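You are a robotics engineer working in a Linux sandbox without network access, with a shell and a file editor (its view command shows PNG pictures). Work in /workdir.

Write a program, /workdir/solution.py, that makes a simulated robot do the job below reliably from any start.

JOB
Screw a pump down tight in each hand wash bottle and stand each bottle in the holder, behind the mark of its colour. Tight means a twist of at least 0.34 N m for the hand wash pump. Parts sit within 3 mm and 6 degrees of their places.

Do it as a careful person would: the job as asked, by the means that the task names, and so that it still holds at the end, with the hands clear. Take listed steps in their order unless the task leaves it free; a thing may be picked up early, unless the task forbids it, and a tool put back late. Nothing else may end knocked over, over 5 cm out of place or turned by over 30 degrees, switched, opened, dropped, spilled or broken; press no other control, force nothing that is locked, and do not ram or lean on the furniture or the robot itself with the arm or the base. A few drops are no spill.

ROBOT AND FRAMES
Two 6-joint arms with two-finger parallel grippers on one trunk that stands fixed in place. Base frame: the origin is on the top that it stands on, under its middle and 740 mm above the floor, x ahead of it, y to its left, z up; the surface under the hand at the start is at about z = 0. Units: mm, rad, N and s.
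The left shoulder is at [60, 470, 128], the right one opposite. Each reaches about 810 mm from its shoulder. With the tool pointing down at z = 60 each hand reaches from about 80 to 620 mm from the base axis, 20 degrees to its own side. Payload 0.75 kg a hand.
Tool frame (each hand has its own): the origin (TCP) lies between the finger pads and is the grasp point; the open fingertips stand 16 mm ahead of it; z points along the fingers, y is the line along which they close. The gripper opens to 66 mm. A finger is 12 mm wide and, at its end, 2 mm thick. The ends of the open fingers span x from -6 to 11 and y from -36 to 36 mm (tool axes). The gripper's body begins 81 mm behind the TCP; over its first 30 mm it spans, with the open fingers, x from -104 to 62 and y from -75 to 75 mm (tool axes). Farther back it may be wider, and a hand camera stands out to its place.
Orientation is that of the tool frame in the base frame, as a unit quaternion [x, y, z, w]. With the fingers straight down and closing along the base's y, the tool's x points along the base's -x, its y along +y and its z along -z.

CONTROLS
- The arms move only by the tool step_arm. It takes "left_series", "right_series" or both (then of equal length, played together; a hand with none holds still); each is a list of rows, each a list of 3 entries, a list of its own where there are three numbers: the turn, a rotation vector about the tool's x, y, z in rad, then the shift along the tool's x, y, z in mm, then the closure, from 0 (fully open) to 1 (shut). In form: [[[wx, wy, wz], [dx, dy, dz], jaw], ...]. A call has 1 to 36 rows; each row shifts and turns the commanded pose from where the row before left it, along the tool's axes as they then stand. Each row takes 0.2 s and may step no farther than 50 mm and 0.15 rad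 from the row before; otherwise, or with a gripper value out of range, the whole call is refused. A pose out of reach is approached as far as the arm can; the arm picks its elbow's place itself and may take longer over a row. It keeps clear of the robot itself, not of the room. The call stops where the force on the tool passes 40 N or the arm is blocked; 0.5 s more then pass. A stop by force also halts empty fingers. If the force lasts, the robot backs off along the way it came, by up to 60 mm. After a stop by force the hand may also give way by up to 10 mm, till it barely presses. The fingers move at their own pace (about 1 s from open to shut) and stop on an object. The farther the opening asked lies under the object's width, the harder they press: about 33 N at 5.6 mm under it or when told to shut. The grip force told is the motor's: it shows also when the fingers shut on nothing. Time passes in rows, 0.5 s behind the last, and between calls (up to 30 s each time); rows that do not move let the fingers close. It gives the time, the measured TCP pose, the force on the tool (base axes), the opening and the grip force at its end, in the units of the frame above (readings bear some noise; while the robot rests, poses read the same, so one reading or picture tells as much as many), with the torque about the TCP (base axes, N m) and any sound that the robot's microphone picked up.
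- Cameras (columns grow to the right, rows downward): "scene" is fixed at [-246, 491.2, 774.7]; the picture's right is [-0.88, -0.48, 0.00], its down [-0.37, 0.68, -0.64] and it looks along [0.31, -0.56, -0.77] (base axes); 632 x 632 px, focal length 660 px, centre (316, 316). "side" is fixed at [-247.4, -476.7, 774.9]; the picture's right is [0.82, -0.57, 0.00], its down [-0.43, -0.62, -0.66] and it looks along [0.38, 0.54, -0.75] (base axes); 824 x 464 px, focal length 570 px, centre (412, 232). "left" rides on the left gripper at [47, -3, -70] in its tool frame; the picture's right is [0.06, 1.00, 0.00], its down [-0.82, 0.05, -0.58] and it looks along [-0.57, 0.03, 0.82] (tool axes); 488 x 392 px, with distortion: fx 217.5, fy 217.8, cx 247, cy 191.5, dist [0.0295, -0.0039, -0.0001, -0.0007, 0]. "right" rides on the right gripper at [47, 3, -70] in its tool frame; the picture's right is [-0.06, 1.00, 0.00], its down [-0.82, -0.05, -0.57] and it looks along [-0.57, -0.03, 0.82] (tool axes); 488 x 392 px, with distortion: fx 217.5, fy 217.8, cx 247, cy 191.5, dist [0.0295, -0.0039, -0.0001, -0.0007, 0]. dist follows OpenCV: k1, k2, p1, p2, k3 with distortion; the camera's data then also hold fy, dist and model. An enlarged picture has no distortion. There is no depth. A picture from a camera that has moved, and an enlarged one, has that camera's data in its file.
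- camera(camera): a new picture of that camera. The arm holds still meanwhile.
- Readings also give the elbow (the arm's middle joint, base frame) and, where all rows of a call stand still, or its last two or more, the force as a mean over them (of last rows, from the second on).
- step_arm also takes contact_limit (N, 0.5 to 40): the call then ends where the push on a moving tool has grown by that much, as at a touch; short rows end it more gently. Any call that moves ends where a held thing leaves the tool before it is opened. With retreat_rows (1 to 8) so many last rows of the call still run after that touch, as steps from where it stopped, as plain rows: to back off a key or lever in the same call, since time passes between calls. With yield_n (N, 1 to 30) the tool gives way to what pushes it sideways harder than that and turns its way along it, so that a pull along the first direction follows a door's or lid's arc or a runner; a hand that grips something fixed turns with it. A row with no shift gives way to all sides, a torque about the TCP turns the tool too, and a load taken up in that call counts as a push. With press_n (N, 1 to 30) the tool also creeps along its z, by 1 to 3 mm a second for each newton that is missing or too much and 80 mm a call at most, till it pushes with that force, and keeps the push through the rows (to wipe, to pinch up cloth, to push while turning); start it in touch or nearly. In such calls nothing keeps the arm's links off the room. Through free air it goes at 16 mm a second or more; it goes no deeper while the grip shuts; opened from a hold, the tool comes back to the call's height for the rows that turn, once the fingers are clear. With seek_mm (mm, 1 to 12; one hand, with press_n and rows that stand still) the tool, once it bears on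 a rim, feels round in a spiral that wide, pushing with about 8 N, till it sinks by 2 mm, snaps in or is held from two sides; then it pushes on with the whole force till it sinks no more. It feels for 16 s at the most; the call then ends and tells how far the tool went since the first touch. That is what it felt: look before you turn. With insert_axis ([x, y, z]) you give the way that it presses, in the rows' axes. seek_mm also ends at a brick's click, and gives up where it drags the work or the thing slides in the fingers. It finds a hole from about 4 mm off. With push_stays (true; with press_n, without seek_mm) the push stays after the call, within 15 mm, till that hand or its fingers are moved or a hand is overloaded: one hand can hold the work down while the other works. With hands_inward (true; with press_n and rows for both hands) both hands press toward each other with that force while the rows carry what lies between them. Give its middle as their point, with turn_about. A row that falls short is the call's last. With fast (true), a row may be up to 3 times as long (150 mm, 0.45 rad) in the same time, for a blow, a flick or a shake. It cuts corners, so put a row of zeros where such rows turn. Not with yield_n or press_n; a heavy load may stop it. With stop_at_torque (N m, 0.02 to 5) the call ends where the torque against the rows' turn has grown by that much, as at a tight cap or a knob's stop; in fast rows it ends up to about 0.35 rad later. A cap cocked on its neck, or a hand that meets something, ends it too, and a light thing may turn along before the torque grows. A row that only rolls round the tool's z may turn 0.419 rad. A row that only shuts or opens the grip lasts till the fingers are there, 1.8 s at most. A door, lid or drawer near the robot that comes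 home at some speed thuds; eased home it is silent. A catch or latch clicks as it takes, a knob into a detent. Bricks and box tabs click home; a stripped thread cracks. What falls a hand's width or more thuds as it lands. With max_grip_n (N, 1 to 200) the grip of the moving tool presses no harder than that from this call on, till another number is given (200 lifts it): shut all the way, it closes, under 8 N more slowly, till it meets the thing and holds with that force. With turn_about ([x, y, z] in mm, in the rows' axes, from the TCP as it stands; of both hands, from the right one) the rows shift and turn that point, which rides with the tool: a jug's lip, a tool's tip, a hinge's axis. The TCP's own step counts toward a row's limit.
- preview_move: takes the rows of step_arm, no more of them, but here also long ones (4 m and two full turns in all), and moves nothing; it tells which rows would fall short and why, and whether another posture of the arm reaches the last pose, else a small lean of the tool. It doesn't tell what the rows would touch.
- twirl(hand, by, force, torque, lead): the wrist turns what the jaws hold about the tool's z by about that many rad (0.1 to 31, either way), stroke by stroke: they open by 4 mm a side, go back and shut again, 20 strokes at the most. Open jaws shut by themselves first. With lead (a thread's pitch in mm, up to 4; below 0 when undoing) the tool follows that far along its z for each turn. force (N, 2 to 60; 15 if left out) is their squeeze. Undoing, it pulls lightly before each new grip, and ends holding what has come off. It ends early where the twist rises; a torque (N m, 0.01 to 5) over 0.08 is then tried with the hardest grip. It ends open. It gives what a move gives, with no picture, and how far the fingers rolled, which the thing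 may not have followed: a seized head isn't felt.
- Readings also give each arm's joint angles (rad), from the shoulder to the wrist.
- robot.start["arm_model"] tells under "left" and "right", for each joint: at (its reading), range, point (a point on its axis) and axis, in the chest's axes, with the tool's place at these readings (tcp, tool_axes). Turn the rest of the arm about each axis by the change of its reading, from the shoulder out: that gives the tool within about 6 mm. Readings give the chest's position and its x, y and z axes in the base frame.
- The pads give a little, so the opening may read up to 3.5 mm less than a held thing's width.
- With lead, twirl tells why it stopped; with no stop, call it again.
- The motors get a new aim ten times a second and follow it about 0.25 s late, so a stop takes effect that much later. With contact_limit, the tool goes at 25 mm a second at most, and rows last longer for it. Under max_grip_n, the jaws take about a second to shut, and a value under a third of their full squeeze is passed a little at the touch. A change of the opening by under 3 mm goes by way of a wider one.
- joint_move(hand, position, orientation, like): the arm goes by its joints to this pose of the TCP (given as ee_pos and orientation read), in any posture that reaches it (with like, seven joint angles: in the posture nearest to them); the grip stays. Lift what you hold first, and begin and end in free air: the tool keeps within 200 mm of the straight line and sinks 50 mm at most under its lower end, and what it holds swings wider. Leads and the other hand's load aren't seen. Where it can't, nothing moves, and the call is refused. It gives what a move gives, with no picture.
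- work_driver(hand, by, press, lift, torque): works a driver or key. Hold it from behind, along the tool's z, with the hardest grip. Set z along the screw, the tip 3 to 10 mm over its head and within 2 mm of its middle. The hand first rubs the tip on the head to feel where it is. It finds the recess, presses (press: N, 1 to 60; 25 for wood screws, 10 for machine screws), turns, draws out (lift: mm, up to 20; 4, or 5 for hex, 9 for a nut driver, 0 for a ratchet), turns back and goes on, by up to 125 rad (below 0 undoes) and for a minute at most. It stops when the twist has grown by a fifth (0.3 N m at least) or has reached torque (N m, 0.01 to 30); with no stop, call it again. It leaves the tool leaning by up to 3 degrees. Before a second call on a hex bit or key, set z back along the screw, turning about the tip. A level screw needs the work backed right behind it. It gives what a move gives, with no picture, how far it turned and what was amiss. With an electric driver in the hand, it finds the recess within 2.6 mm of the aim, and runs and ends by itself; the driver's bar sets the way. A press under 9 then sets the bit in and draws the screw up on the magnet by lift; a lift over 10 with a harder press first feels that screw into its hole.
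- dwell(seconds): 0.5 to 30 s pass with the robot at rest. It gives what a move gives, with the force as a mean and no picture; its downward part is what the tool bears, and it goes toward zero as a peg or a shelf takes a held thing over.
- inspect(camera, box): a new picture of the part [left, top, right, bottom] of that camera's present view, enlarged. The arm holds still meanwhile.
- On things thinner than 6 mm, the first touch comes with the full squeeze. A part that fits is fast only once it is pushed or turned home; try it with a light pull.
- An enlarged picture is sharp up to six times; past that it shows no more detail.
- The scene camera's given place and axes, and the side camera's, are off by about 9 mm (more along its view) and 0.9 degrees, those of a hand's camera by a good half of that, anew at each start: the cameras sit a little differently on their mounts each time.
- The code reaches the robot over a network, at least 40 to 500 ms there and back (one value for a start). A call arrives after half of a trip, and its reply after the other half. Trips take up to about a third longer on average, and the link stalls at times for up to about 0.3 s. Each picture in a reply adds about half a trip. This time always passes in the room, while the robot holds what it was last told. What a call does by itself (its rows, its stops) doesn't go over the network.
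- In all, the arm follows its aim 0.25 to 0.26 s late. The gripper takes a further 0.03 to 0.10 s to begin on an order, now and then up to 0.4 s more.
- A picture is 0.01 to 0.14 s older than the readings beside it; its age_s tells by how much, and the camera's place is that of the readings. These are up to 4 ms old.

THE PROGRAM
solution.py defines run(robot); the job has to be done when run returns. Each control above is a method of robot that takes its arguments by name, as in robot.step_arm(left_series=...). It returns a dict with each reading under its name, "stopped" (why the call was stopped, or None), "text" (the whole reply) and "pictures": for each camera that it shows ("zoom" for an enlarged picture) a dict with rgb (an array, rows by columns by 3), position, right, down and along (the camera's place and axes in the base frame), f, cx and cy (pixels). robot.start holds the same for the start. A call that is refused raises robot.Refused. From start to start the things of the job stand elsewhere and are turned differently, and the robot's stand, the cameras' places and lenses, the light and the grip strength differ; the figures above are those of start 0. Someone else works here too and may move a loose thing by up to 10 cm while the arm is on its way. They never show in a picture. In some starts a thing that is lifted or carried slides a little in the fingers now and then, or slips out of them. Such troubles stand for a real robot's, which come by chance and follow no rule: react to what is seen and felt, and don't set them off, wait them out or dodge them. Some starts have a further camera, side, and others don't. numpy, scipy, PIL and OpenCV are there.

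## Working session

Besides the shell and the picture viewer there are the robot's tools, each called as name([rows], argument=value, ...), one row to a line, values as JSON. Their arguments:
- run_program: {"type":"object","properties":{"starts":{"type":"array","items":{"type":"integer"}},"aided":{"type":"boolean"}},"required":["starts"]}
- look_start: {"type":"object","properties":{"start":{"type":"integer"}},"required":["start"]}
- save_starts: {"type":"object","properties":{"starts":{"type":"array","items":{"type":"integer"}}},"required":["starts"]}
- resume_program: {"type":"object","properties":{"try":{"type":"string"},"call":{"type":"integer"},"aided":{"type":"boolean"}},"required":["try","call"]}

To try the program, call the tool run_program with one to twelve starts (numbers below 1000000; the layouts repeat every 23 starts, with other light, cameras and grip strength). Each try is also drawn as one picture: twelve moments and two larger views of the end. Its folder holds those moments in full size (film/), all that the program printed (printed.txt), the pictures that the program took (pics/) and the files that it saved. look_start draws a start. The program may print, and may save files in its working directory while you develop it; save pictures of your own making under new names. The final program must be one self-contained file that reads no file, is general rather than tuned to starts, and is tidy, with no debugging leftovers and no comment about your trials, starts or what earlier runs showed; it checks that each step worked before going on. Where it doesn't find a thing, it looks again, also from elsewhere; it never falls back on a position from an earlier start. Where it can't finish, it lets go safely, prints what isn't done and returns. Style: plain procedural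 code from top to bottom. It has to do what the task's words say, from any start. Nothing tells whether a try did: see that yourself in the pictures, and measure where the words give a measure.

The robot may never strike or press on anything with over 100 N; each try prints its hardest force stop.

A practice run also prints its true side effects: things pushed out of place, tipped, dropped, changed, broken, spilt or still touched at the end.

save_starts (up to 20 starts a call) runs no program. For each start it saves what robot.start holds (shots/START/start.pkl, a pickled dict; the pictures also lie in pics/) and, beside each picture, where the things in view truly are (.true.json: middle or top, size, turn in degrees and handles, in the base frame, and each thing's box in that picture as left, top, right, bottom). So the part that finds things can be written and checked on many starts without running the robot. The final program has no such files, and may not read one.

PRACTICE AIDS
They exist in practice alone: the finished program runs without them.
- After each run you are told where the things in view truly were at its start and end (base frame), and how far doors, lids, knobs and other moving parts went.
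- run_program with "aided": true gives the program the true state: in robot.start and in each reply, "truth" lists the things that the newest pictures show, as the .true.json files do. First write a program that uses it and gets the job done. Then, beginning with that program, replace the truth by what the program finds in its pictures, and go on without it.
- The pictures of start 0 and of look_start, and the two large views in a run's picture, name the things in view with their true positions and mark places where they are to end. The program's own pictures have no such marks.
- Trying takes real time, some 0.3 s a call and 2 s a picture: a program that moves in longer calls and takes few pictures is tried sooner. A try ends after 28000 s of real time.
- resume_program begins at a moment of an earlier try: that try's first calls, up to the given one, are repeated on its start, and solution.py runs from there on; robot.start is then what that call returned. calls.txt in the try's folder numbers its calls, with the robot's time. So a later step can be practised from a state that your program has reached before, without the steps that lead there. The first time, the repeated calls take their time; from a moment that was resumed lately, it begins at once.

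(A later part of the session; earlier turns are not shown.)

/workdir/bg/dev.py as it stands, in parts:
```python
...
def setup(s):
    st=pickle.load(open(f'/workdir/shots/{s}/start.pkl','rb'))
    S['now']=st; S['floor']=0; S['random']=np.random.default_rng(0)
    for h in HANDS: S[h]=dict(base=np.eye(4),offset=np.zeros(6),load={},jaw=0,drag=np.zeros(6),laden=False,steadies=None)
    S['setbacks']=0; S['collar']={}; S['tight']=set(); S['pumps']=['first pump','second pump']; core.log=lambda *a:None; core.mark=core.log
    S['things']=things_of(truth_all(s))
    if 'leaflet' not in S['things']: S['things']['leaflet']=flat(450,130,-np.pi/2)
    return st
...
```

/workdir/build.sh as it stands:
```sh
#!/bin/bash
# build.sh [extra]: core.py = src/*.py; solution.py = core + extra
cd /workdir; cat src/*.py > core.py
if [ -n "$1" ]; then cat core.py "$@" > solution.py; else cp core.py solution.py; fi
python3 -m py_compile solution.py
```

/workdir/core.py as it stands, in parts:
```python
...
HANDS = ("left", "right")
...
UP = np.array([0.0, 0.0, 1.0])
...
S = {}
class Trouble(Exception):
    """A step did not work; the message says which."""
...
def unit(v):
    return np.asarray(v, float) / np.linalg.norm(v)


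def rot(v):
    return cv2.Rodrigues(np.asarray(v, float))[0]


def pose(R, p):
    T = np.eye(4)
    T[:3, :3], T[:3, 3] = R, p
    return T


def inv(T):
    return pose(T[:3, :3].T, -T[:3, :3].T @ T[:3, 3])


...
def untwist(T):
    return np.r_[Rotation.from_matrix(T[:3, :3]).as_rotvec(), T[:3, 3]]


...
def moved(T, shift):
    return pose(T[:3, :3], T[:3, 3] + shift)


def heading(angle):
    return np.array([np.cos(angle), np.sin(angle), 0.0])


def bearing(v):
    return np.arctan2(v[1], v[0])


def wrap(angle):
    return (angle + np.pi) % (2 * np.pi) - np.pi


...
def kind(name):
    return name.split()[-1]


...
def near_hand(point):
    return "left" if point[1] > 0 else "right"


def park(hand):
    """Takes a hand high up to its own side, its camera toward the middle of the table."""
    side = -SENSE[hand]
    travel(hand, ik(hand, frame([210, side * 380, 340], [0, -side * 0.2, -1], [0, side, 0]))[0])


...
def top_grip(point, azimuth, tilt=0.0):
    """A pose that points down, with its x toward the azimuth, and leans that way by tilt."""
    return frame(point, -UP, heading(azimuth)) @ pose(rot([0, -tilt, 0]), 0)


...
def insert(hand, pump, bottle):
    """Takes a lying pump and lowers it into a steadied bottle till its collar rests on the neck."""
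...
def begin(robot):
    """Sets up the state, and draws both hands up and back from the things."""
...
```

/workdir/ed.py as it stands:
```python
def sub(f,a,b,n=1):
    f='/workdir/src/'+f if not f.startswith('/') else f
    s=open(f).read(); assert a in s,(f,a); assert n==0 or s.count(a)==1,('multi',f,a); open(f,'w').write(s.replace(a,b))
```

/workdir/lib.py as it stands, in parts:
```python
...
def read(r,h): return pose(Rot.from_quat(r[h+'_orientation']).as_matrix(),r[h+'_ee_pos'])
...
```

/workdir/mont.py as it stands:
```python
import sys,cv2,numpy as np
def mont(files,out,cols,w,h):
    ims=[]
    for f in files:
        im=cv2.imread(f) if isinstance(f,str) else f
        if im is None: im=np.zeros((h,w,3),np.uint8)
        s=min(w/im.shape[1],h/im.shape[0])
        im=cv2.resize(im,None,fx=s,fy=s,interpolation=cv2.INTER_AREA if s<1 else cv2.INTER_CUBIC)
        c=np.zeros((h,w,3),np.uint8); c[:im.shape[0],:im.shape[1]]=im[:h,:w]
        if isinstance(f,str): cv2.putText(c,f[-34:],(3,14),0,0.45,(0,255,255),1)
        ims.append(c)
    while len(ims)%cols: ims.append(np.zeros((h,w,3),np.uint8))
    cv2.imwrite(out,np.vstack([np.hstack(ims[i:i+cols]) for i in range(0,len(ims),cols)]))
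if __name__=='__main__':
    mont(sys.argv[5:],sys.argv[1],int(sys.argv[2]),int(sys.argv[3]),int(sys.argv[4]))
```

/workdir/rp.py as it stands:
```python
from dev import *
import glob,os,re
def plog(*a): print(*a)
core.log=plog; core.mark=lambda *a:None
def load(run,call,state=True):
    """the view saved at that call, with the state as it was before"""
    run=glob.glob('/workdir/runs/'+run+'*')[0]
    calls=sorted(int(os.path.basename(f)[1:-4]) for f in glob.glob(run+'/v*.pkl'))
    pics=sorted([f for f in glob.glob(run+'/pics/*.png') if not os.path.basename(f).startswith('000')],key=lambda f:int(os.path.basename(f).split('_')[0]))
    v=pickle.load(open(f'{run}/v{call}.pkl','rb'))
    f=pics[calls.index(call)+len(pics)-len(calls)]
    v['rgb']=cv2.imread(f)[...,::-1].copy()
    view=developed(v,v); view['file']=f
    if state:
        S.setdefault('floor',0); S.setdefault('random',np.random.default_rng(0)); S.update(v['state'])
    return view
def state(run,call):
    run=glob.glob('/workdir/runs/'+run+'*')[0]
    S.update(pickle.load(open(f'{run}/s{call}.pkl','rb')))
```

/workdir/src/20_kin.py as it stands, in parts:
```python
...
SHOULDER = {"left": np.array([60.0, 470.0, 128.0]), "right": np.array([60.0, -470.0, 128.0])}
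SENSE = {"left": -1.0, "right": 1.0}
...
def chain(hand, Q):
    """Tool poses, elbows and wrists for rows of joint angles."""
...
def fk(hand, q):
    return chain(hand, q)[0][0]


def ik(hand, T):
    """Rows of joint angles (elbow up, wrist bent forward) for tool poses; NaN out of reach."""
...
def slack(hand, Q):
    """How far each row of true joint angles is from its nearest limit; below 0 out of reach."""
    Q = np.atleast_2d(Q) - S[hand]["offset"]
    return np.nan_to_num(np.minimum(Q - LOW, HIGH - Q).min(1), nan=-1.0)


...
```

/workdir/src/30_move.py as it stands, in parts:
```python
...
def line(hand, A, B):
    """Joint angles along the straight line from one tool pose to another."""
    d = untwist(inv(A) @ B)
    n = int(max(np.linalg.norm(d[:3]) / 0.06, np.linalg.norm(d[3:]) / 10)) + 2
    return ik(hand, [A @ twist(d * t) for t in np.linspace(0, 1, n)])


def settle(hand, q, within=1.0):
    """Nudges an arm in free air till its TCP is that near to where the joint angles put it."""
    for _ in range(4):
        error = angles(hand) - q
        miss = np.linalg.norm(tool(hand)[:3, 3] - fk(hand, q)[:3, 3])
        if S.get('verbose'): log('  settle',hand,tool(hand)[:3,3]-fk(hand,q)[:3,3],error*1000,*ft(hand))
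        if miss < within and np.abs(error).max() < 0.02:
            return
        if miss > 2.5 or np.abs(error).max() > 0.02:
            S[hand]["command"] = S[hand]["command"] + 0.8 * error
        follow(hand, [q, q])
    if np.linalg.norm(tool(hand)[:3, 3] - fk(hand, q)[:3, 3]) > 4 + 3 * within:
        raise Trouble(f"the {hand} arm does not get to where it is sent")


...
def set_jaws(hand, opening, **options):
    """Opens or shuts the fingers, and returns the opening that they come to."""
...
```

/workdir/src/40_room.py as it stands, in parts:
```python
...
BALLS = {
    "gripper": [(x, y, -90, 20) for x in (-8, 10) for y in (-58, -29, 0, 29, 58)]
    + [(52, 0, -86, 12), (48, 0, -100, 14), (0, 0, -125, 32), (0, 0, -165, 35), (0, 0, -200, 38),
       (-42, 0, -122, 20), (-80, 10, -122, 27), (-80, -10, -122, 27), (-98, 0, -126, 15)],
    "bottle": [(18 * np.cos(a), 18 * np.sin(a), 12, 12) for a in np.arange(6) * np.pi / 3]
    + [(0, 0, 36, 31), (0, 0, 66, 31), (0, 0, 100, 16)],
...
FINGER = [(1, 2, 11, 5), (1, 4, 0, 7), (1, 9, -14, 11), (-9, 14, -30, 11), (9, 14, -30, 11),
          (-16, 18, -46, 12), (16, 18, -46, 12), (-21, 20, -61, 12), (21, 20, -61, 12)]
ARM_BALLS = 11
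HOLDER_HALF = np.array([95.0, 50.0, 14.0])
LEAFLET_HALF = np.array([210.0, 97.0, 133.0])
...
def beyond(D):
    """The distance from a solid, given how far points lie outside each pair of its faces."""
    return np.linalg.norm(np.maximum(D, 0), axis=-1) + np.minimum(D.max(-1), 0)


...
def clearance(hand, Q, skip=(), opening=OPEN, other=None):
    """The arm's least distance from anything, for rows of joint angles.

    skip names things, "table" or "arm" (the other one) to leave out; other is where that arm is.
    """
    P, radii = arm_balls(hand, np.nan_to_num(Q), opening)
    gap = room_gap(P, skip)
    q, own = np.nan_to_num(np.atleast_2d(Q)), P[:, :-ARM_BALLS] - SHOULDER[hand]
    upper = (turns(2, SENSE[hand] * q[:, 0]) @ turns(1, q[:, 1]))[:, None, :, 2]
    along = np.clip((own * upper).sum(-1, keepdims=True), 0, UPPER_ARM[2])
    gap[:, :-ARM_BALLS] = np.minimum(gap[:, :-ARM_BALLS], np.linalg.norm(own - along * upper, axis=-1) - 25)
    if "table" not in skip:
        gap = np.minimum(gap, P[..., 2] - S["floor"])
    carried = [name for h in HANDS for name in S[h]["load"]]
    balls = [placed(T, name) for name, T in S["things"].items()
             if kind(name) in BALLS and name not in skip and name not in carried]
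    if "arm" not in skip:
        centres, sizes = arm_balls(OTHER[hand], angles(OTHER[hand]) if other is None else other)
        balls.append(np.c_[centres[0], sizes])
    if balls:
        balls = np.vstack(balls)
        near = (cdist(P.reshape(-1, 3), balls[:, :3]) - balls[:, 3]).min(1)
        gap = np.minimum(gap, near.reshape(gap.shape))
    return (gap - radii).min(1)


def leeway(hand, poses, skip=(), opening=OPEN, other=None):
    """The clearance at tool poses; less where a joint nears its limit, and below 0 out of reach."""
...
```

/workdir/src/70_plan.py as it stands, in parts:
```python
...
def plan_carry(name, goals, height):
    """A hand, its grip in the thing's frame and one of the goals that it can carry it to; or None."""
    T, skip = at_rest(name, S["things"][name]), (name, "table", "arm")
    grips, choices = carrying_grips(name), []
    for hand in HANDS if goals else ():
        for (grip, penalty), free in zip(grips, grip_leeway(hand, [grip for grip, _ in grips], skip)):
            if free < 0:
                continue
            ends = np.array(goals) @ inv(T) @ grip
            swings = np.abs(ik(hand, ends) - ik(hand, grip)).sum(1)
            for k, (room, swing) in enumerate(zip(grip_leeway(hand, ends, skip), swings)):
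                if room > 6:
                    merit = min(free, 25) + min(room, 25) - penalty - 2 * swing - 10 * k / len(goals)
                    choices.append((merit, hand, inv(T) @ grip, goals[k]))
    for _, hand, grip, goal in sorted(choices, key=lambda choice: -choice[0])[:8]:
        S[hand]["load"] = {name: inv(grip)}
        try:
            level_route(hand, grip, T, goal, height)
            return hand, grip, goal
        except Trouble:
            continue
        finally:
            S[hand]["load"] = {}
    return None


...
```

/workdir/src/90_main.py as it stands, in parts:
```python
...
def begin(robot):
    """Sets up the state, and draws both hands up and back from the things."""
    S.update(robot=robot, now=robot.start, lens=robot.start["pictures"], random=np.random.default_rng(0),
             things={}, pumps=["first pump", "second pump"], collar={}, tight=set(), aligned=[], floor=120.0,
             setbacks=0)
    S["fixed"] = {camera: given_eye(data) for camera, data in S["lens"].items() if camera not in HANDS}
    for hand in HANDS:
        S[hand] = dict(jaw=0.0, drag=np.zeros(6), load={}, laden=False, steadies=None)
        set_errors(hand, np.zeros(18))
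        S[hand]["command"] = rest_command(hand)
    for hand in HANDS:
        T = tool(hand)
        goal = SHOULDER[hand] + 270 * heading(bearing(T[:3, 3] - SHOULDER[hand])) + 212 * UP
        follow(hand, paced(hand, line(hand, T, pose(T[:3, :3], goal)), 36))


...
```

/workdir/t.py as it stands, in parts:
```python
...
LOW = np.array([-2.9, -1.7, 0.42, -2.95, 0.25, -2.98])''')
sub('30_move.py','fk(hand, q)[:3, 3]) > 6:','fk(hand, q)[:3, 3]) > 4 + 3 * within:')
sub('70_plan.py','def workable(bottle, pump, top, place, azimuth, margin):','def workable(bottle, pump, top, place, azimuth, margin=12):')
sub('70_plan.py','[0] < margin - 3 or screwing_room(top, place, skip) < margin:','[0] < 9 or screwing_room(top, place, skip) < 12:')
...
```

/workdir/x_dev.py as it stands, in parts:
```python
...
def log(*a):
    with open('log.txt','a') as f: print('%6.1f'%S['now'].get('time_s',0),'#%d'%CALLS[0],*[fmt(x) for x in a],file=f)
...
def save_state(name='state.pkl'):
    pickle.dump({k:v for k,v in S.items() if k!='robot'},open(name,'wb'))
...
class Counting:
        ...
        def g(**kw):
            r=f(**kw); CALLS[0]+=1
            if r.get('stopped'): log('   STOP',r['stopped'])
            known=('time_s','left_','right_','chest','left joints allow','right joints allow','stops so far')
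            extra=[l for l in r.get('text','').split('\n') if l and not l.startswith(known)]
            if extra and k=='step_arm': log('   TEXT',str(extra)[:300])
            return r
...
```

```bash
cd /workdir && cat > a.py <<'E'
from ed import sub
sub('40_room.py','''    gap[:, :-ARM_BALLS] = np.minimum(gap[:, :-ARM_BALLS], np.linalg.norm(own - along * upper, axis=-1) - 25)
''','''    gap[:, :-ARM_BALLS] = np.minimum(gap[:, :-ARM_BALLS], np.linalg.norm(own - along * upper, axis=-1) - 25)
    own = own[:, :GRIPPER_BALLS]
    guard = beyond(np.stack([np.hypot(own[..., 0], own[..., 1]) - 50, own[..., 2] + 88], -1)) - SHOULDER_GUARD
    gap[:, :GRIPPER_BALLS] = np.minimum(gap[:, :GRIPPER_BALLS], guard)
''')
sub('40_room.py','''    return (gap - radii).min(1)


def leeway''','''    barred = cdist(q, S[hand]["barred"], "chebyshev").min(1) if S[hand]["barred"] else np.inf
    return np.minimum((gap - radii).min(1), 200 * barred - 25)


def leeway''')
sub('40_room.py','''ARM_BALLS = 11
''','''GRIPPER_BALLS, ARM_BALLS = 2 * len(FINGER) + len(BALLS["gripper"]), 11
# The robot itself keeps a gripper about this far from the foot of its own arm.
SHOULDER_GUARD = 78.0
''')
sub('30_move.py','''        raise Trouble(f"the {hand} arm does not get to where it is sent")''','''        if "robot's body" in S["now"]["text"]:
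            S[hand]["barred"].append(q)
        raise Trouble(f"the {hand} arm does not get to where it is sent")''')
sub('90_main.py','''laden=False, steadies=None)
        set_errors''','''laden=False, steadies=None, barred=[])
        set_errors''')
sub('70_plan.py','''                    choices.append((merit, hand''','''                    merit += S["random"].uniform(0, 4 * S["setbacks"])
                    choices.append((merit, hand''')
sub('/workdir/dev.py','laden=False,steadies=None)','laden=False,steadies=None,barred=[])')
E
python3 a.py && ./build.sh && cat > a.py <<'E'
from dev import *
setup(4)
q=np.array([2.52,-0.56,2.57,-0.22,1.29,2.22]); print(clearance('left',q,('table','arm','second pump')))
for s in range(23):
    setup(s)
    print(s,{n.split()[0]:(T[:2,3].round().tolist(),round(min(np.linalg.norm((T[:3,3]-SHOULDER[h])[:2]) for h in HANDS))) for n,T in S['things'].items() if n!='leaflet' and min(np.linalg.norm((T[:3,3]-SHOULDER[h])[:2]) for h in HANDS)<260})
E
python3 a.py; ./par.sh 0
```

```text
[-13.08]
0 {'first': ([86.0, -262.0], 209), 'second': ([62.0, 295.0], 175)}
1 {'first': ([140.0, -281.0], 205), 'second': ([68.0, 291.0], 179)}
2 {'first': ([85.0, -239.0], 232), 'second': ([149.0, 312.0], 182)}
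3 {'first': ([137.0, -277.0], 208)}
4 {'second': ([2.0, 347.0], 136)}
5 {'first': ([94.0, -258.0], 215), 'second': ([68.0, 213.0], 257)}
6 {'first': ([98.0, -324.0], 151)}
7 {'purple': ([65.0, 215.0], 255), 'second': ([192.0, 395.0], 152)}
8 {'first': ([90.0, -261.0], 211), 'second': ([135.0, 271.0], 213)}
9 {'second': ([179.0, 303.0], 204)}
10 {'first': ([108.0, -316.0], 161), 'second': ([94.0, 220.0], 252)}
11 {'first': ([85.0, -316.0], 156), 'second': ([176.0, 289.0], 215)}
12 {'first': ([71.0, -262.0], 208), 'second': ([175.0, 334.0], 178)}
13 {'purple': ([156.0, 265.0], 226), 'second': ([242.0, 424.0], 188)}
14 {'second': ([194.0, 340.0], 187)}
15 {'second': ([45.0, 312.0], 158)}
16 {'second': ([123.0, 286.0], 194)}
17 {'second': ([194.0, 356.0], 176)}
18 {'second': ([121.0, 358.0], 128)}
19 {'first': ([61.0, -302.0], 168), 'second': ([30.0, 315.0], 158)}
20 {'second': ([161.0, 372.0], 141)}
21 {'second': ([133.0, 261.0], 221)}
22 {'purple': ([23.0, 217.0], 256), 'first': ([139.0, -224.0], 258), 'second': ([158.0, 347.0], 157)}
0 first pump r h8 (220,-285) | ST(40,-210) | blue r h8 (40,-210) | second pump l h8 (55,240) | ST(130,180) | purple l h8 (130,180) | blue r h41 (187,12) | purple l h41 (210,-81) jump 0.14 sim 558s cpu 19s
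1 first pump r h8 (160,-225) | ST(190,-135) | blue r h8 (190,-135) | second pump l h8 (175,300) | ST(40,180) | purple l h8 (40,180) | blue r h41 (226,42) | purple l h41 (220,137) jump 0.13 sim 580s cpu 19s
2 ST(55,-135) | blue r h8 (55,-135) | second pump l h8 (220,300) | ST(40,240) | purple l h8 (40,240) | blue r h41 (185,94) | purple l h41 (193,-1) jump 0.14 sim 530s cpu 17s
3 first pump r h8 (115,-225) | ST(205,-195) | blue r h8 (205,-195) | second pump l h8 (220,255) | ST(40,210) | purple l h8 (40,210) | blue r h41 (207,88) | purple l h41 (217,-7) jump 0.13 sim 540s cpu 23s
4 ST(143,-130) | FAIL no hand can carry the second pump to its place @fit_pump>shift jump 0.13 sim 160s cpu 7s
5 first pump r h8 (235,-300) | ST(40,-255) | blue r h8 (40,-255) | ST(130,150) | purple l h8 (130,150) | blue r h41 (213,-90) | purple l h41 (139,-31) jump 0.14 sim 536s cpu 16s
6 FAIL no hand can carry the first pump to its place @fit_pump>shift jump 0.00 sim 0s cpu 3s
7 first pump r h8 (310,-150) | ST(100,-60) | blue l h8 (100,-60) | second pump l h8 (250,360) | ST(70,165) | purple l h8 (70,165) | blue l h41 (224,193) | purple l h41 (228,98) jump 0.13 sim 513s cpu 22s
8 first pump r h8 (205,-315) | ST(40,-240) | blue r h8 (40,-240) | second pump l h8 (280,285) | ST(100,165) | purple l h8 (100,165) | blue r h41 (187,-10) | purple l h41 (192,-105) jump 0.14 sim 558s cpu 20s
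9 ST(-20,-240) | blue r h8 (-20,-240) | second pump l h8 (250,315) | ST(67,181) | blue r h41 (133,8) | purple l h41 (173,-79) jump 0.14 sim 520s cpu 19s
10 first pump r h8 (310,-285) | ST(160,-225) | blue r h8 (160,-225) | second pump l h8 (205,315) | ST(40,240) | purple l h8 (40,240) | blue r h41 (184,71) | purple l h41 (197,-23) jump 0.13 sim 541s cpu 23s
11 FAIL no hand can carry the first pump to its place @fit_pump>shift jump 0.00 sim 0s cpu 5s
12 ST(71,-144) | second pump l h8 (295,360) | ST(17,196) | blue r h41 (243,125) | purple l h41 (216,34) jump 0.13 sim 463s cpu 15s
13 ST(220,-165) | blue r h8 (220,-165) | second pump l h8 (280,330) | ST(70,255) | purple l h8 (70,255) | [m16] | blue r h41 (198,113) | purple l h41 (216,19) jump 0.14 sim 523s cpu 18s
14 ST(235,-255) | blue r h8 (235,-255) | second pump l h8 (295,360) | ST(55,180) | purple l h8 (55,180) | VIA blue r h41 (130,0) | blue l h41 (235,87) | purple l h41 (231,-8) jump 0.14 sim 544s cpu 16s
15 ST(235,-255) | blue r h8 (235,-255) | FAIL no hand can carry the second pump to its place @fit_pump>shift jump 0.14 sim 228s cpu 10s
16 first pump r h8 (280,-210) | ST(115,-165) | blue r h8 (115,-165) | ST(55,180) | purple l h8 (55,180) | blue r h41 (249,89) | purple l h41 (239,-6) jump 0.14 sim 491s cpu 16s
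17 ST(34,-206) | second pump l h8 (280,330) | ST(55,195) | purple l h8 (55,195) | blue r h41 (211,76) | purple l h41 (226,-18) jump 0.13 sim 475s cpu 16s
18 ST(280,-105) | blue r h8 (280,-105) | FAIL no hand can carry the second pump to its place @fit_pump>shift jump 0.14 sim 194s cpu 9s
19 first pump r h8 (250,-270) | ST(100,-225) | blue r h8 (100,-225) | FAIL no hand can carry the second pump to its place @fit_pump>shift jump 0.14 sim 222s cpu 14s
20 ST(115,-150) | blue r h8 (115,-150) | second pump l h8 (295,360) | ST(40,225) | purple l h8 (40,225) | blue r h41 (205,114) | purple l h41 (240,26) jump 0.13 sim 522s cpu 22s
21 first pump r h8 (250,-225) | ST(40,-195) | blue r h8 (40,-195) | second pump l h8 (220,255) | ST(55,195) | purple l h8 (55,195) | blue r h41 (210,65) | purple l h41 (222,-29) jump 0.14 sim 593s cpu 22s
22 ST(190,-165) | blue r h8 (190,-165) | second pump l h8 (235,285) | ST(40,240) | purple l h8 (40,240) | blue r h41 (202,107) | purple l h41 (181,14) jump 0.14 sim 507s cpu 11s
```

```bash
cd /workdir && cat > a.py <<'E'
from dev import *
for s in range(23):
    setup(s)
    for n,T in S['things'].items():
        if kind(n)!='pump': continue
        h=near_hand(T[:3,3]); d=(T[:3,3]-SHOULDER[h])*[1,1,0]
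        c=T[:3,3]-36*T[:3,2]
        if np.linalg.norm(d)<190: print(s,n,T[:2,3].round(),'r %.0f'%np.linalg.norm(d),'centre r %.0f'%np.linalg.norm((c-SHOULDER[h])[:2]),'head dir vs outward %.0f'%np.degrees(wrap(bearing(T[:3,2])-bearing(d))),'head bearing %.0f'%np.degrees(bearing(T[:3,2])), 'nozzle outward %.1f'%(T[:3,0]@unit(d)))
E
python3 a.py; python3 - <<'E'
import sys; sys.path.insert(0,'/workdir')
from mont import mont
import os; os.chdir('/workdir')
mont([f'shots/{s}/pics/000_scene.png' for s in (4,6,11,15,18,19)],'v/m.png',3,560,560)
E
```

```text
0 second pump [ 62. 295.] r 175 centre r 201 head dir vs outward -132 head bearing 139 nozzle outward 0.7
1 second pump [ 68. 291.] r 179 centre r 176 head dir vs outward -78 head bearing -166 nozzle outward 0.9
2 second pump [149. 312.] r 182 centre r 214 head dir vs outward -153 head bearing 146 nozzle outward 0.4
4 second pump [  2. 347.] r 136 centre r 141 head dir vs outward -91 head bearing 154 nozzle outward 1.0
6 first pump [  98. -324.] r 151 centre r 155 head dir vs outward 89 head bearing 164 nozzle outward -1.0
7 second pump [192. 395.] r 152 centre r 186 head dir vs outward 163 head bearing 133 nozzle outward -0.3
10 first pump [ 108. -316.] r 161 centre r 193 head dir vs outward 149 head bearing -138 nozzle outward -0.5
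11 first pump [  85. -316.] r 156 centre r 172 head dir vs outward 110 head bearing -169 nozzle outward -0.9
12 second pump [175. 334.] r 178 centre r 211 head dir vs outward -153 head bearing 157 nozzle outward 0.4
13 second pump [242. 424.] r 188 centre r 224 head dir vs outward -171 head bearing 175 nozzle outward 0.2
14 second pump [194. 340.] r 187 centre r 223 head dir vs outward -176 head bearing 140 nozzle outward 0.1
15 second pump [ 45. 312.] r 158 centre r 145 head dir vs outward -63 head bearing -158 nozzle outward 0.8
17 second pump [194. 356.] r 176 centre r 208 head dir vs outward -150 head bearing 170 nozzle outward 0.5
18 second pump [121. 358.] r 128 centre r 163 head dir vs outward -165 head bearing 133 nozzle outward 0.2
19 first pump [  61. -302.] r 168 centre r 190 head dir vs outward 121 head bearing -149 nozzle outward -0.8
19 second pump [ 30. 315.] r 158 centre r 154 head dir vs outward -77 head bearing -178 nozzle outward 0.9
20 second pump [161. 372.] r 141 centre r 177 head dir vs outward -171 head bearing 145 nozzle outward 0.1
22 second pump [158. 347.] r 157 centre r 193 head dir vs outward -170 head bearing 139 nozzle outward 0.2
```

View /workdir/v/m.png

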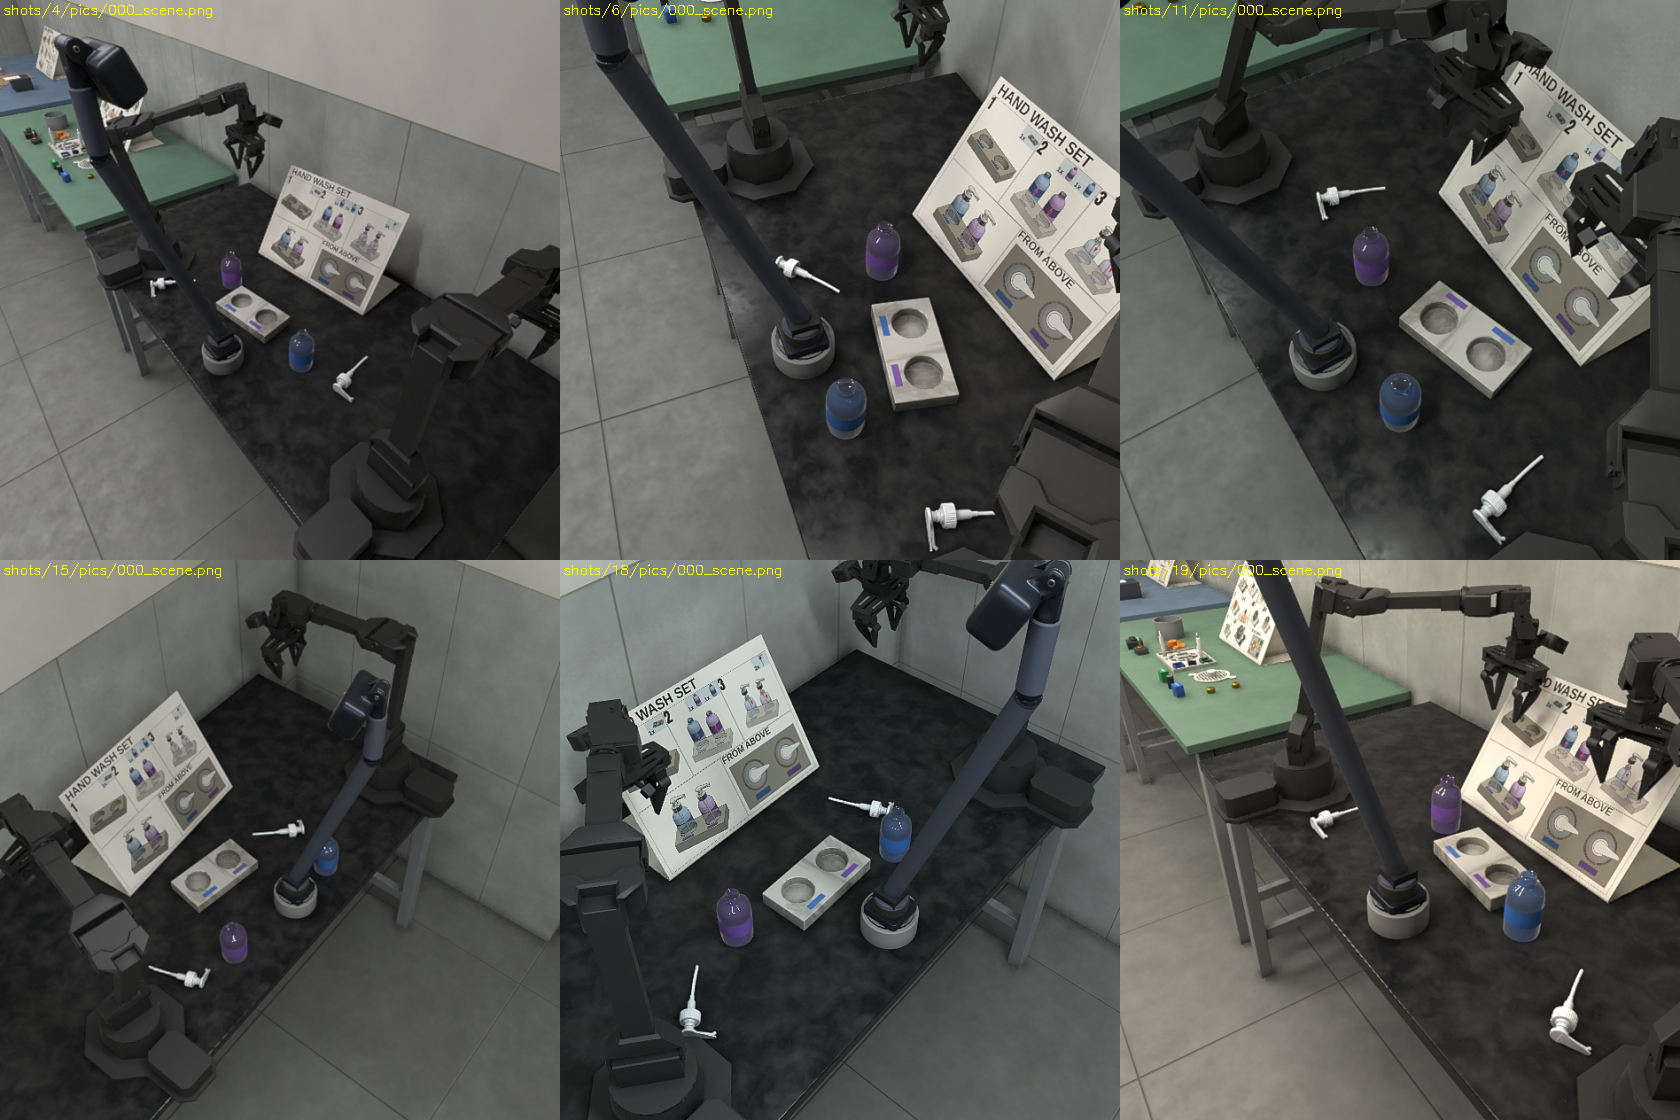

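```bash
cd /workdir && cat > x1.py <<'E'

def run(robot):
    begin(robot)
    global SHOULDER_GUARD
    SHOULDER_GUARD=0
    for h in HANDS: park(h)
    S['floor']=-100; rnd=np.random.default_rng(int(abs(robot.start['left_ee_pos'][0])*10)); out=[]
    for opening in (45,20,66,45):
      for h in HANDS: set_jaws(h,opening)
      n=len(out)+250
      while len(out)<n:
        h=HANDS[len(out)%2]; c=SHOULDER[h]*[1,1,0]
        d=heading(SENSE[h]*rnd.uniform(0,2.2)); z=rnd.uniform(12,30) if rnd.random()<.5 else rnd.uniform(30,130)
        T=top_grip(c+z*UP,rnd.uniform(-np.pi,np.pi),rnd.uniform(-.95,.95))@pose(rot([rnd.uniform(-.45,.45)*(rnd.random()<.6),0,0]),0)
        Q=ik(h,[moved(T,r*d) for r in np.linspace(250,82,25)])
        ok=(slack(h,Q)>.02)&np.r_[True,np.abs(np.diff(Q,axis=0)).max(1)<.3]
        k=25 if ok.all() else ok.argmin()
        if k<12: continue
        Q=np.r_[np.linspace(S[h]['command'],Q[0],13),Q[1:k]]
        P=chain(h,Q)[0]; rows=[]
        for a,b in zip(P,P[1:]):
            d=untwist(inv(a)@b); rows.append([d[:3].tolist(),d[3:].tolist(),S[h]['jaw']])
        try: t=robot.preview_move(**{h+'_series':rows})['text']
        except robot.Refused as e: t='REFUSED '+str(e)
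        out.append((h,opening,Q[1:],t))
    pickle.dump(out,open('probe.pkl','wb')); save_state()
E
./build.sh x_dev.py x1.py
```

```text
(no output)
```

run_program(starts=[4,8,10])

```text
start 4: the program ran to its end; ended at 439 s after 1020 calls; force stops 0; side effects: none; picture: runs/024_start4/film.png
truly, at the start (base frame, mm): bottle holder middle [145.0, 80.0, 14.0], turned -80.0 degrees; hand wash bottle middle [143.0, -130.0, 56.0], turned 62.0 degrees; hand wash bottle middle [178.0, 231.0, 56.0], turned -79.0 degrees; hand wash pump middle [28.0, 319.0, 11.0], turned -116.0 degrees; hand wash pump middle [219.0, -245.0, 11.0], turned -78.0 degrees; hand wash leaflet middle [455.0, 113.0, 133.0], turned -82.0 degrees
truly, at the end (base frame, mm): bottle holder middle [145.0, 80.0, 14.0], turned -80.0 degrees; hand wash bottle middle [143.0, -130.0, 56.0], turned 62.0 degrees; hand wash bottle middle [178.0, 231.0, 56.0], turned -79.0 degrees; hand wash pump middle [28.0, 319.0, 11.0], turned -116.0 degrees; hand wash pump middle [219.0, -245.0, 11.0], turned -78.0 degrees; hand wash leaflet middle [455.0, 113.0, 133.0], turned -82.0 degrees

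start 8: the program ran to its end; ended at 287 s after 1020 calls; force stops 0; side effects: none; picture: runs/024_start8/film.png
truly, at the start (base frame, mm): bottle holder middle [184.0, -58.0, 14.0], turned -87.0 degrees; hand wash bottle middle [65.0, -139.0, 56.0], turned -70.0 degrees; hand wash bottle middle [105.0, 128.0, 56.0], turned -34.0 degrees; hand wash pump middle [166.0, 248.0, 11.0], turned -105.0 degrees; hand wash pump middle [126.0, -275.0, 11.0], turned -90.0 degrees; hand wash leaflet middle [386.0, -48.0, 133.0], turned -100.0 degrees
truly, at the end (base frame, mm): bottle holder middle [184.0, -58.0, 14.0], turned -87.0 degrees; hand wash bottle middle [65.0, -139.0, 56.0], turned -70.0 degrees; hand wash bottle middle [105.0, 128.0, 56.0], turned -34.0 degrees; hand wash pump middle [166.0, 248.0, 11.0], turned -105.0 degrees; hand wash pump middle [126.0, -275.0, 11.0], turned -90.0 degrees

start 10: the program ran to its end; ended at 342 s after 1020 calls; force stops 0; side effects: none; picture: runs/024_start10/film.png
truly, at the start (base frame, mm): bottle holder middle [185.0, 23.0, 14.0], turned -82.0 degrees; hand wash bottle middle [170.0, -152.0, 56.0], turned 174.0 degrees; hand wash bottle middle [15.0, 145.0, 56.0], turned -94.0 degrees; hand wash pump middle [130.0, 207.0, 11.0], turned -89.0 degrees; hand wash pump middle [144.0, -302.0, 11.0], turned -48.0 degrees; hand wash leaflet middle [381.0, 108.0, 133.0], turned -87.0 degrees
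truly, at the end (base frame, mm): bottle holder middle [185.0, 23.0, 14.0], turned -82.0 degrees; hand wash bottle middle [170.0, -152.0, 56.0], turned 174.0 degrees; hand wash bottle middle [15.0, 145.0, 56.0], turned -94.0 degrees; hand wash pump middle [130.0, 207.0, 11.0], turned -89.0 degrees; hand wash pump middle [144.0, -302.0, 11.0], turned -48.0 degrees; hand wash leaflet middle [381.0, 108.0, 133.0], turned -87.0 degrees
```

```bash
cd /workdir && cat > a.py <<'E'
from rp import *
import re
from collections import Counter
S.update(pickle.load(open('runs/024_start4/state.pkl','rb')))
out=sum([pickle.load(open(f'runs/024_start{s}/probe.pkl','rb')) for s in (4,8,10)],[])
print(Counter(re.search(r'\(row \d+: ([^;]*)',t).group(1) if 'short' in t else t[:30] for *_,t in out))
B=[];OK=[]
def loc(h,q): return moved(fk(h,q),-SHOULDER[h]*[1,1,0])
for h,o,Q,t in out:
    m=re.search(r'\(row (\d+): the arm would meet the robot.s body; short by ([\d.]+) mm and ([\d.]+)',t)
    if m:
        k=int(m.group(1))-1
        if k<12: continue
        a,b=loc(h,Q[k-1]),loc(h,Q[k]); s=float(m.group(2))
        T=moved(b,(a-b)[:3,3]*s/7)
        B.append((T,o,s,float(m.group(3)),Q[k],h))
    elif 'short' not in t: OK.append((loc(h,Q[-1]),o,Q[-1],h))
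print(len(B),len(OK),np.percentile([b[2] for b in B],[0,10,50,90,100]))
pickle.dump((B,OK),open('guard.pkl','wb'))
TB=np.array([b[0] for b in B]); O=np.array([b[1] for b in B])
def dist(TT,a,zc,yy=0,xx=0):
    return np.min([np.linalg.norm(TT[:,:3,3]+a*TT[:,:3,2]+s*yy*TT[:,:3,1]+xx*TT[:,:3,0]-[0,0,zc],axis=1) for s in (-1,1)],0)
for o in (20,45,66):
  res=[]
  for a in range(-120,21,10):
    for zc in range(-40,131,10):
      for yy in (0,10,20,30,40,50):
        d=dist(TB[O==o],a,zc,yy); res.append((d.std().round(1),a,zc,yy,np.percentile(d,[0,10,50,90,100])))
  for r in sorted(res,key=lambda r:r[0])[:3]: print(o,r)
E
python3 a.py
```

```text
Counter({"the arm would meet the robot's body": 2853, 'every row is in reach': 147})
2831 147 [ 3.  4.  6.  9. 10.]
20 (np.float64(13.9), -80, 20, 0, array([161.76, 174.2 , 187.18, 208.42, 240.94]))
20 (np.float64(14.0), -80, 10, 0, array([168.2 , 179.46, 193.1 , 214.01, 244.15]))
20 (np.float64(14.0), -80, 30, 0, array([155.61, 169.6 , 182.35, 203.77, 238.1 ]))
45 (np.float64(12.3), -70, 30, 10, array([146.11, 162.81, 175.73, 192.1 , 231.88]))
45 (np.float64(12.4), -70, 20, 10, array([149.66, 167.57, 180.46, 197.02, 235.77]))
45 (np.float64(12.5), -80, 30, 10, array([149.3 , 166.87, 180.82, 197.07, 231.75]))
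66 (np.float64(11.7), -70, 30, 20, array([146.22, 162.5 , 174.08, 189.1 , 228.28]))
66 (np.float64(11.7), -70, 40, 20, array([142.64, 157.32, 169.78, 183.92, 226.22]))
66 (np.float64(11.8), -60, 20, 20, array([143.64, 161.93, 173.85, 187.85, 230.27]))
```

```bash
cd /workdir && cat > a.py <<'E'
from dev import *
B,OK=pickle.load(open('guard.pkl','rb'))
TB=np.array([b[0] for b in B]); O=np.array([b[1] for b in B],float)
def model(v,K,TT,O,soft=0):
    H=v[:5*K].reshape(K,5)  # x,y,z,r,dy/opening
    zb=v[5*K:].reshape(-1,2)
    C=np.zeros((len(TT),K,2,3)); C[...,0]=H[:,0,None]; C[...,2]=H[:,2,None]
    C[...,1]=(H[:,1]+H[:,4]*(O[:,None]-45)/100)[...,None]*np.array([-1,1])
    P=np.einsum('nij,nksj->nksi',TT[:,:3,:3],C)+TT[:,None,None,:3,3]
    D=np.stack([np.linalg.norm(P-[0,0,z],axis=-1)-H[:,3,None]-(r if i else 0) for i,(z,r) in enumerate(zb)],-1).reshape(len(TT),-1)
    if soft: m=D.min(1,keepdims=True); return m[:,0]-soft*np.log(np.exp(-(D-m)/soft).sum(1))
    return D.min(1),D.argmin(1)
rnd=np.random.default_rng(int(sys.argv[1]))
for K,M in eval(sys.argv[2]):
    best=None
    for t in range(5):
        H=np.c_[rnd.normal(0,20,K),rnd.uniform(0,30,K),np.linspace(-10,-150,K)+rnd.normal(0,15,K),rnd.uniform(140,170,K),rnd.uniform(0,30,K)]
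        v=np.r_[H.ravel(),20,0,[100,-50]*(M-1)]
        for soft in (4,1): v=least_squares(lambda v:model(v,K,TB[::2],O[::2],soft),v,loss='soft_l1',f_scale=2,max_nfev=30).x
        d,w=model(v,K,TB,O); e=np.abs(d).mean()
        if best is None or e<best[0]: best=(e,v,d,w)
    e,v,d,w=best; print(K,M,'err %.2f'%e,np.percentile(d,[0,1,10,50,90,99,100]));print(np.c_[v[:5*K].reshape(K,5),np.bincount(w//(2*M),minlength=K)],v[5*K:],np.bincount(w%M),flush=True)
E
export OPENBLAS_NUM_THREADS=1; (python3 a.py 0 '[(2,1),(3,1),(4,1),(6,1)]' > p1.out & python3 a.py 1 '[(3,2),(4,2),(5,2)]' > p2.out; wait); cat p1.out p2.out
```

```text
2 1 err 7.11 [-26.16 -19.08 -10.89  -0.09  11.61  25.4   50.74]
[[   0.62   27.66  -21.29  136.94   48.22 1510.  ]
 [  -7.8    15.35 -110.67  186.36   11.42 1321.  ]] [29.69  0.  ] [2831]
3 1 err 6.46 [-22.78 -16.89  -9.82  -0.15  10.52  22.97  47.17]
[[  -1.75   30.03  -95.13  169.63   10.76 1196.  ]
 [  -0.7    26.2   -22.17  138.69   46.69 1484.  ]
 [-120.87   33.86 -107.65  102.94    3.36  151.  ]] [28.7  0. ] [2831]
4 1 err 6.27 [-22.64 -17.3   -9.9   -0.27   9.73  23.43  47.06]
[[  -2.06   37.95  -94.02  162.54    9.48  998.  ]
 [  -0.5    25.29  -25.66  140.79   47.11 1583.  ]
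 [ 112.77  -16.96  -79.87   71.13   53.24   89.  ]
 [-119.16   32.8  -108.95  103.85    1.85  161.  ]] [30.14  0.  ] [2831]
6 1 err 5.73 [-22.48 -16.37  -9.38  -0.09   8.81  20.97  45.91]
[[   -3.84    27.83   -23.06   137.37    47.79  1222.  ]
 [   -1.94    32.61   -95.23   168.03     9.78  1103.  ]
 [12703.83 -5571.56  9112.   16464.69   -49.59   349.  ]
 [  -47.82   -30.73  -147.63    78.93     5.59     0.  ]
 [ -120.83   -33.29  -107.12   103.51    -2.7    157.  ]
 [   11.09    -0.81  -143.89    27.67     0.76     0.  ]] [27.73  0.  ] [2831]
3 2 err 6.40 [-21.44 -16.78  -9.78  -0.15  10.59  22.41  47.29]
[[  -0.46   27.7   -19.35  136.72   46.49 1443.  ]
 [  -1.6    29.47  -95.5   170.66   11.36 1222.  ]
 [-105.58   24.2  -114.78  118.55    8.2   166.  ]] [    27.42 125860.33    157.72    -91.69] [2778   53]
4 2 err 6.24 [-21.39 -16.77  -9.76  -0.17   9.97  22.75  47.06]
[[  -0.45   27.14  -21.5   138.05   46.45 1491.  ]
 [  -1.79   35.28  -94.23  165.37   10.6  1080.  ]
 [  85.84    6.07  -93.5   101.5   -28.23   92.  ]
 [-109.18   24.81 -112.76  114.7     4.71  168.  ]] [ 28.28 300.08 153.15 -87.23] [2766   65]
5 2 err 6.19 [-22.64 -17.18  -9.87  -0.16   9.74  22.93  47.28]
[[  -0.54   25.22  -25.9   140.94   47.29 1595.  ]
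 [  -1.52   38.88  -94.13  161.64    9.64  969.  ]
 [-210.79  251.62   41.62  145.76  138.21   15.  ]
 [-117.95   31.87 -109.83  105.08    4.5   162.  ]
 [ 112.78  -17.04  -79.89   71.08   52.97   90.  ]] [ 30.2   32.15  13.89 -87.65] [2831]
```

```bash
cd /workdir && cat > b.py <<'E'
exec(open('a.py').read().split('rnd=')[0])
v=np.r_[-1.75,30.03,-95.13,169.63,10.76,-0.7,26.2,-22.17,138.69,46.69,-120.87,33.86,-107.65,102.94,3.36,28.7,0]
d,w=model(v,3,TB,O); H=np.array([b[5] for b in B])
az=np.degrees(np.arctan2(TB[:,1,3],TB[:,0,3]))
import matplotlib; matplotlib.use('Agg'); import matplotlib.pyplot as plt
f,ax=plt.subplots(2,3,figsize=(16,9)); Q=np.array([b[4] for b in B])
for a,x,n in zip(ax.ravel(),(az,TB[:,2,3],Q[:,2],Q[:,5],Q[:,1],np.array([b[3] for b in B])),('az','z','q3','q6','q2','rad')): a.scatter(x,d,c=w//2,s=5); a.set_title(n)
plt.savefig('v/g.png',dpi=80)
E
python3 b.py
```

```text
Traceback (most recent call last):
  File "/workdir/b.py", line 5, in <module>
    import matplotlib; matplotlib.use('Agg'); import matplotlib.pyplot as plt
    ^^^^^^^^^^^^^^^^^
ModuleNotFoundError: No module named 'matplotlib'
```

```bash
cd /workdir && cat > b.py <<'E'
exec(open('a.py').read().split('rnd=')[0])
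v=np.r_[-1.75,30.03,-95.13,169.63,10.76,-0.7,26.2,-22.17,138.69,46.69,-120.87,33.86,-107.65,102.94,3.36,28.7,0]
d,w=model(v,3,TB,O); H=np.array([b[5] for b in B])
az=np.degrees(np.arctan2(TB[:,1,3],TB[:,0,3])); Q=np.array([b[4] for b in B])
def scat(items,d,c,out):
    im=np.full((900,1650,3),255,np.uint8)
    for k,(n,x) in enumerate(items):
        ox,oy=550*(k%3)+20,450*(k//3)+20
        for xi,di,ci in zip(x,d,c): cv2.circle(im,(int(ox+500*(xi-x.min())/np.ptp(x)),int(oy+250-di*5)),2,[(255,0,0),(0,160,0),(0,0,255),(0,0,0)][ci%4],-1)
        cv2.line(im,(ox,oy+250),(ox+500,oy+250),(0,0,0)); cv2.putText(im,'%s %.1f..%.1f'%(n,x.min(),x.max()),(ox,oy+10),0,.6,(0,0,0))
    cv2.imwrite(out,im)
scat(zip(('az','z','q3','q6','q2','rad'),(az,TB[:,2,3],Q[:,2],Q[:,5],Q[:,1],np.array([b[3] for b in B]))),d,w//2,'v/g.png')
E
python3 b.py
```

```text
(no output)
```

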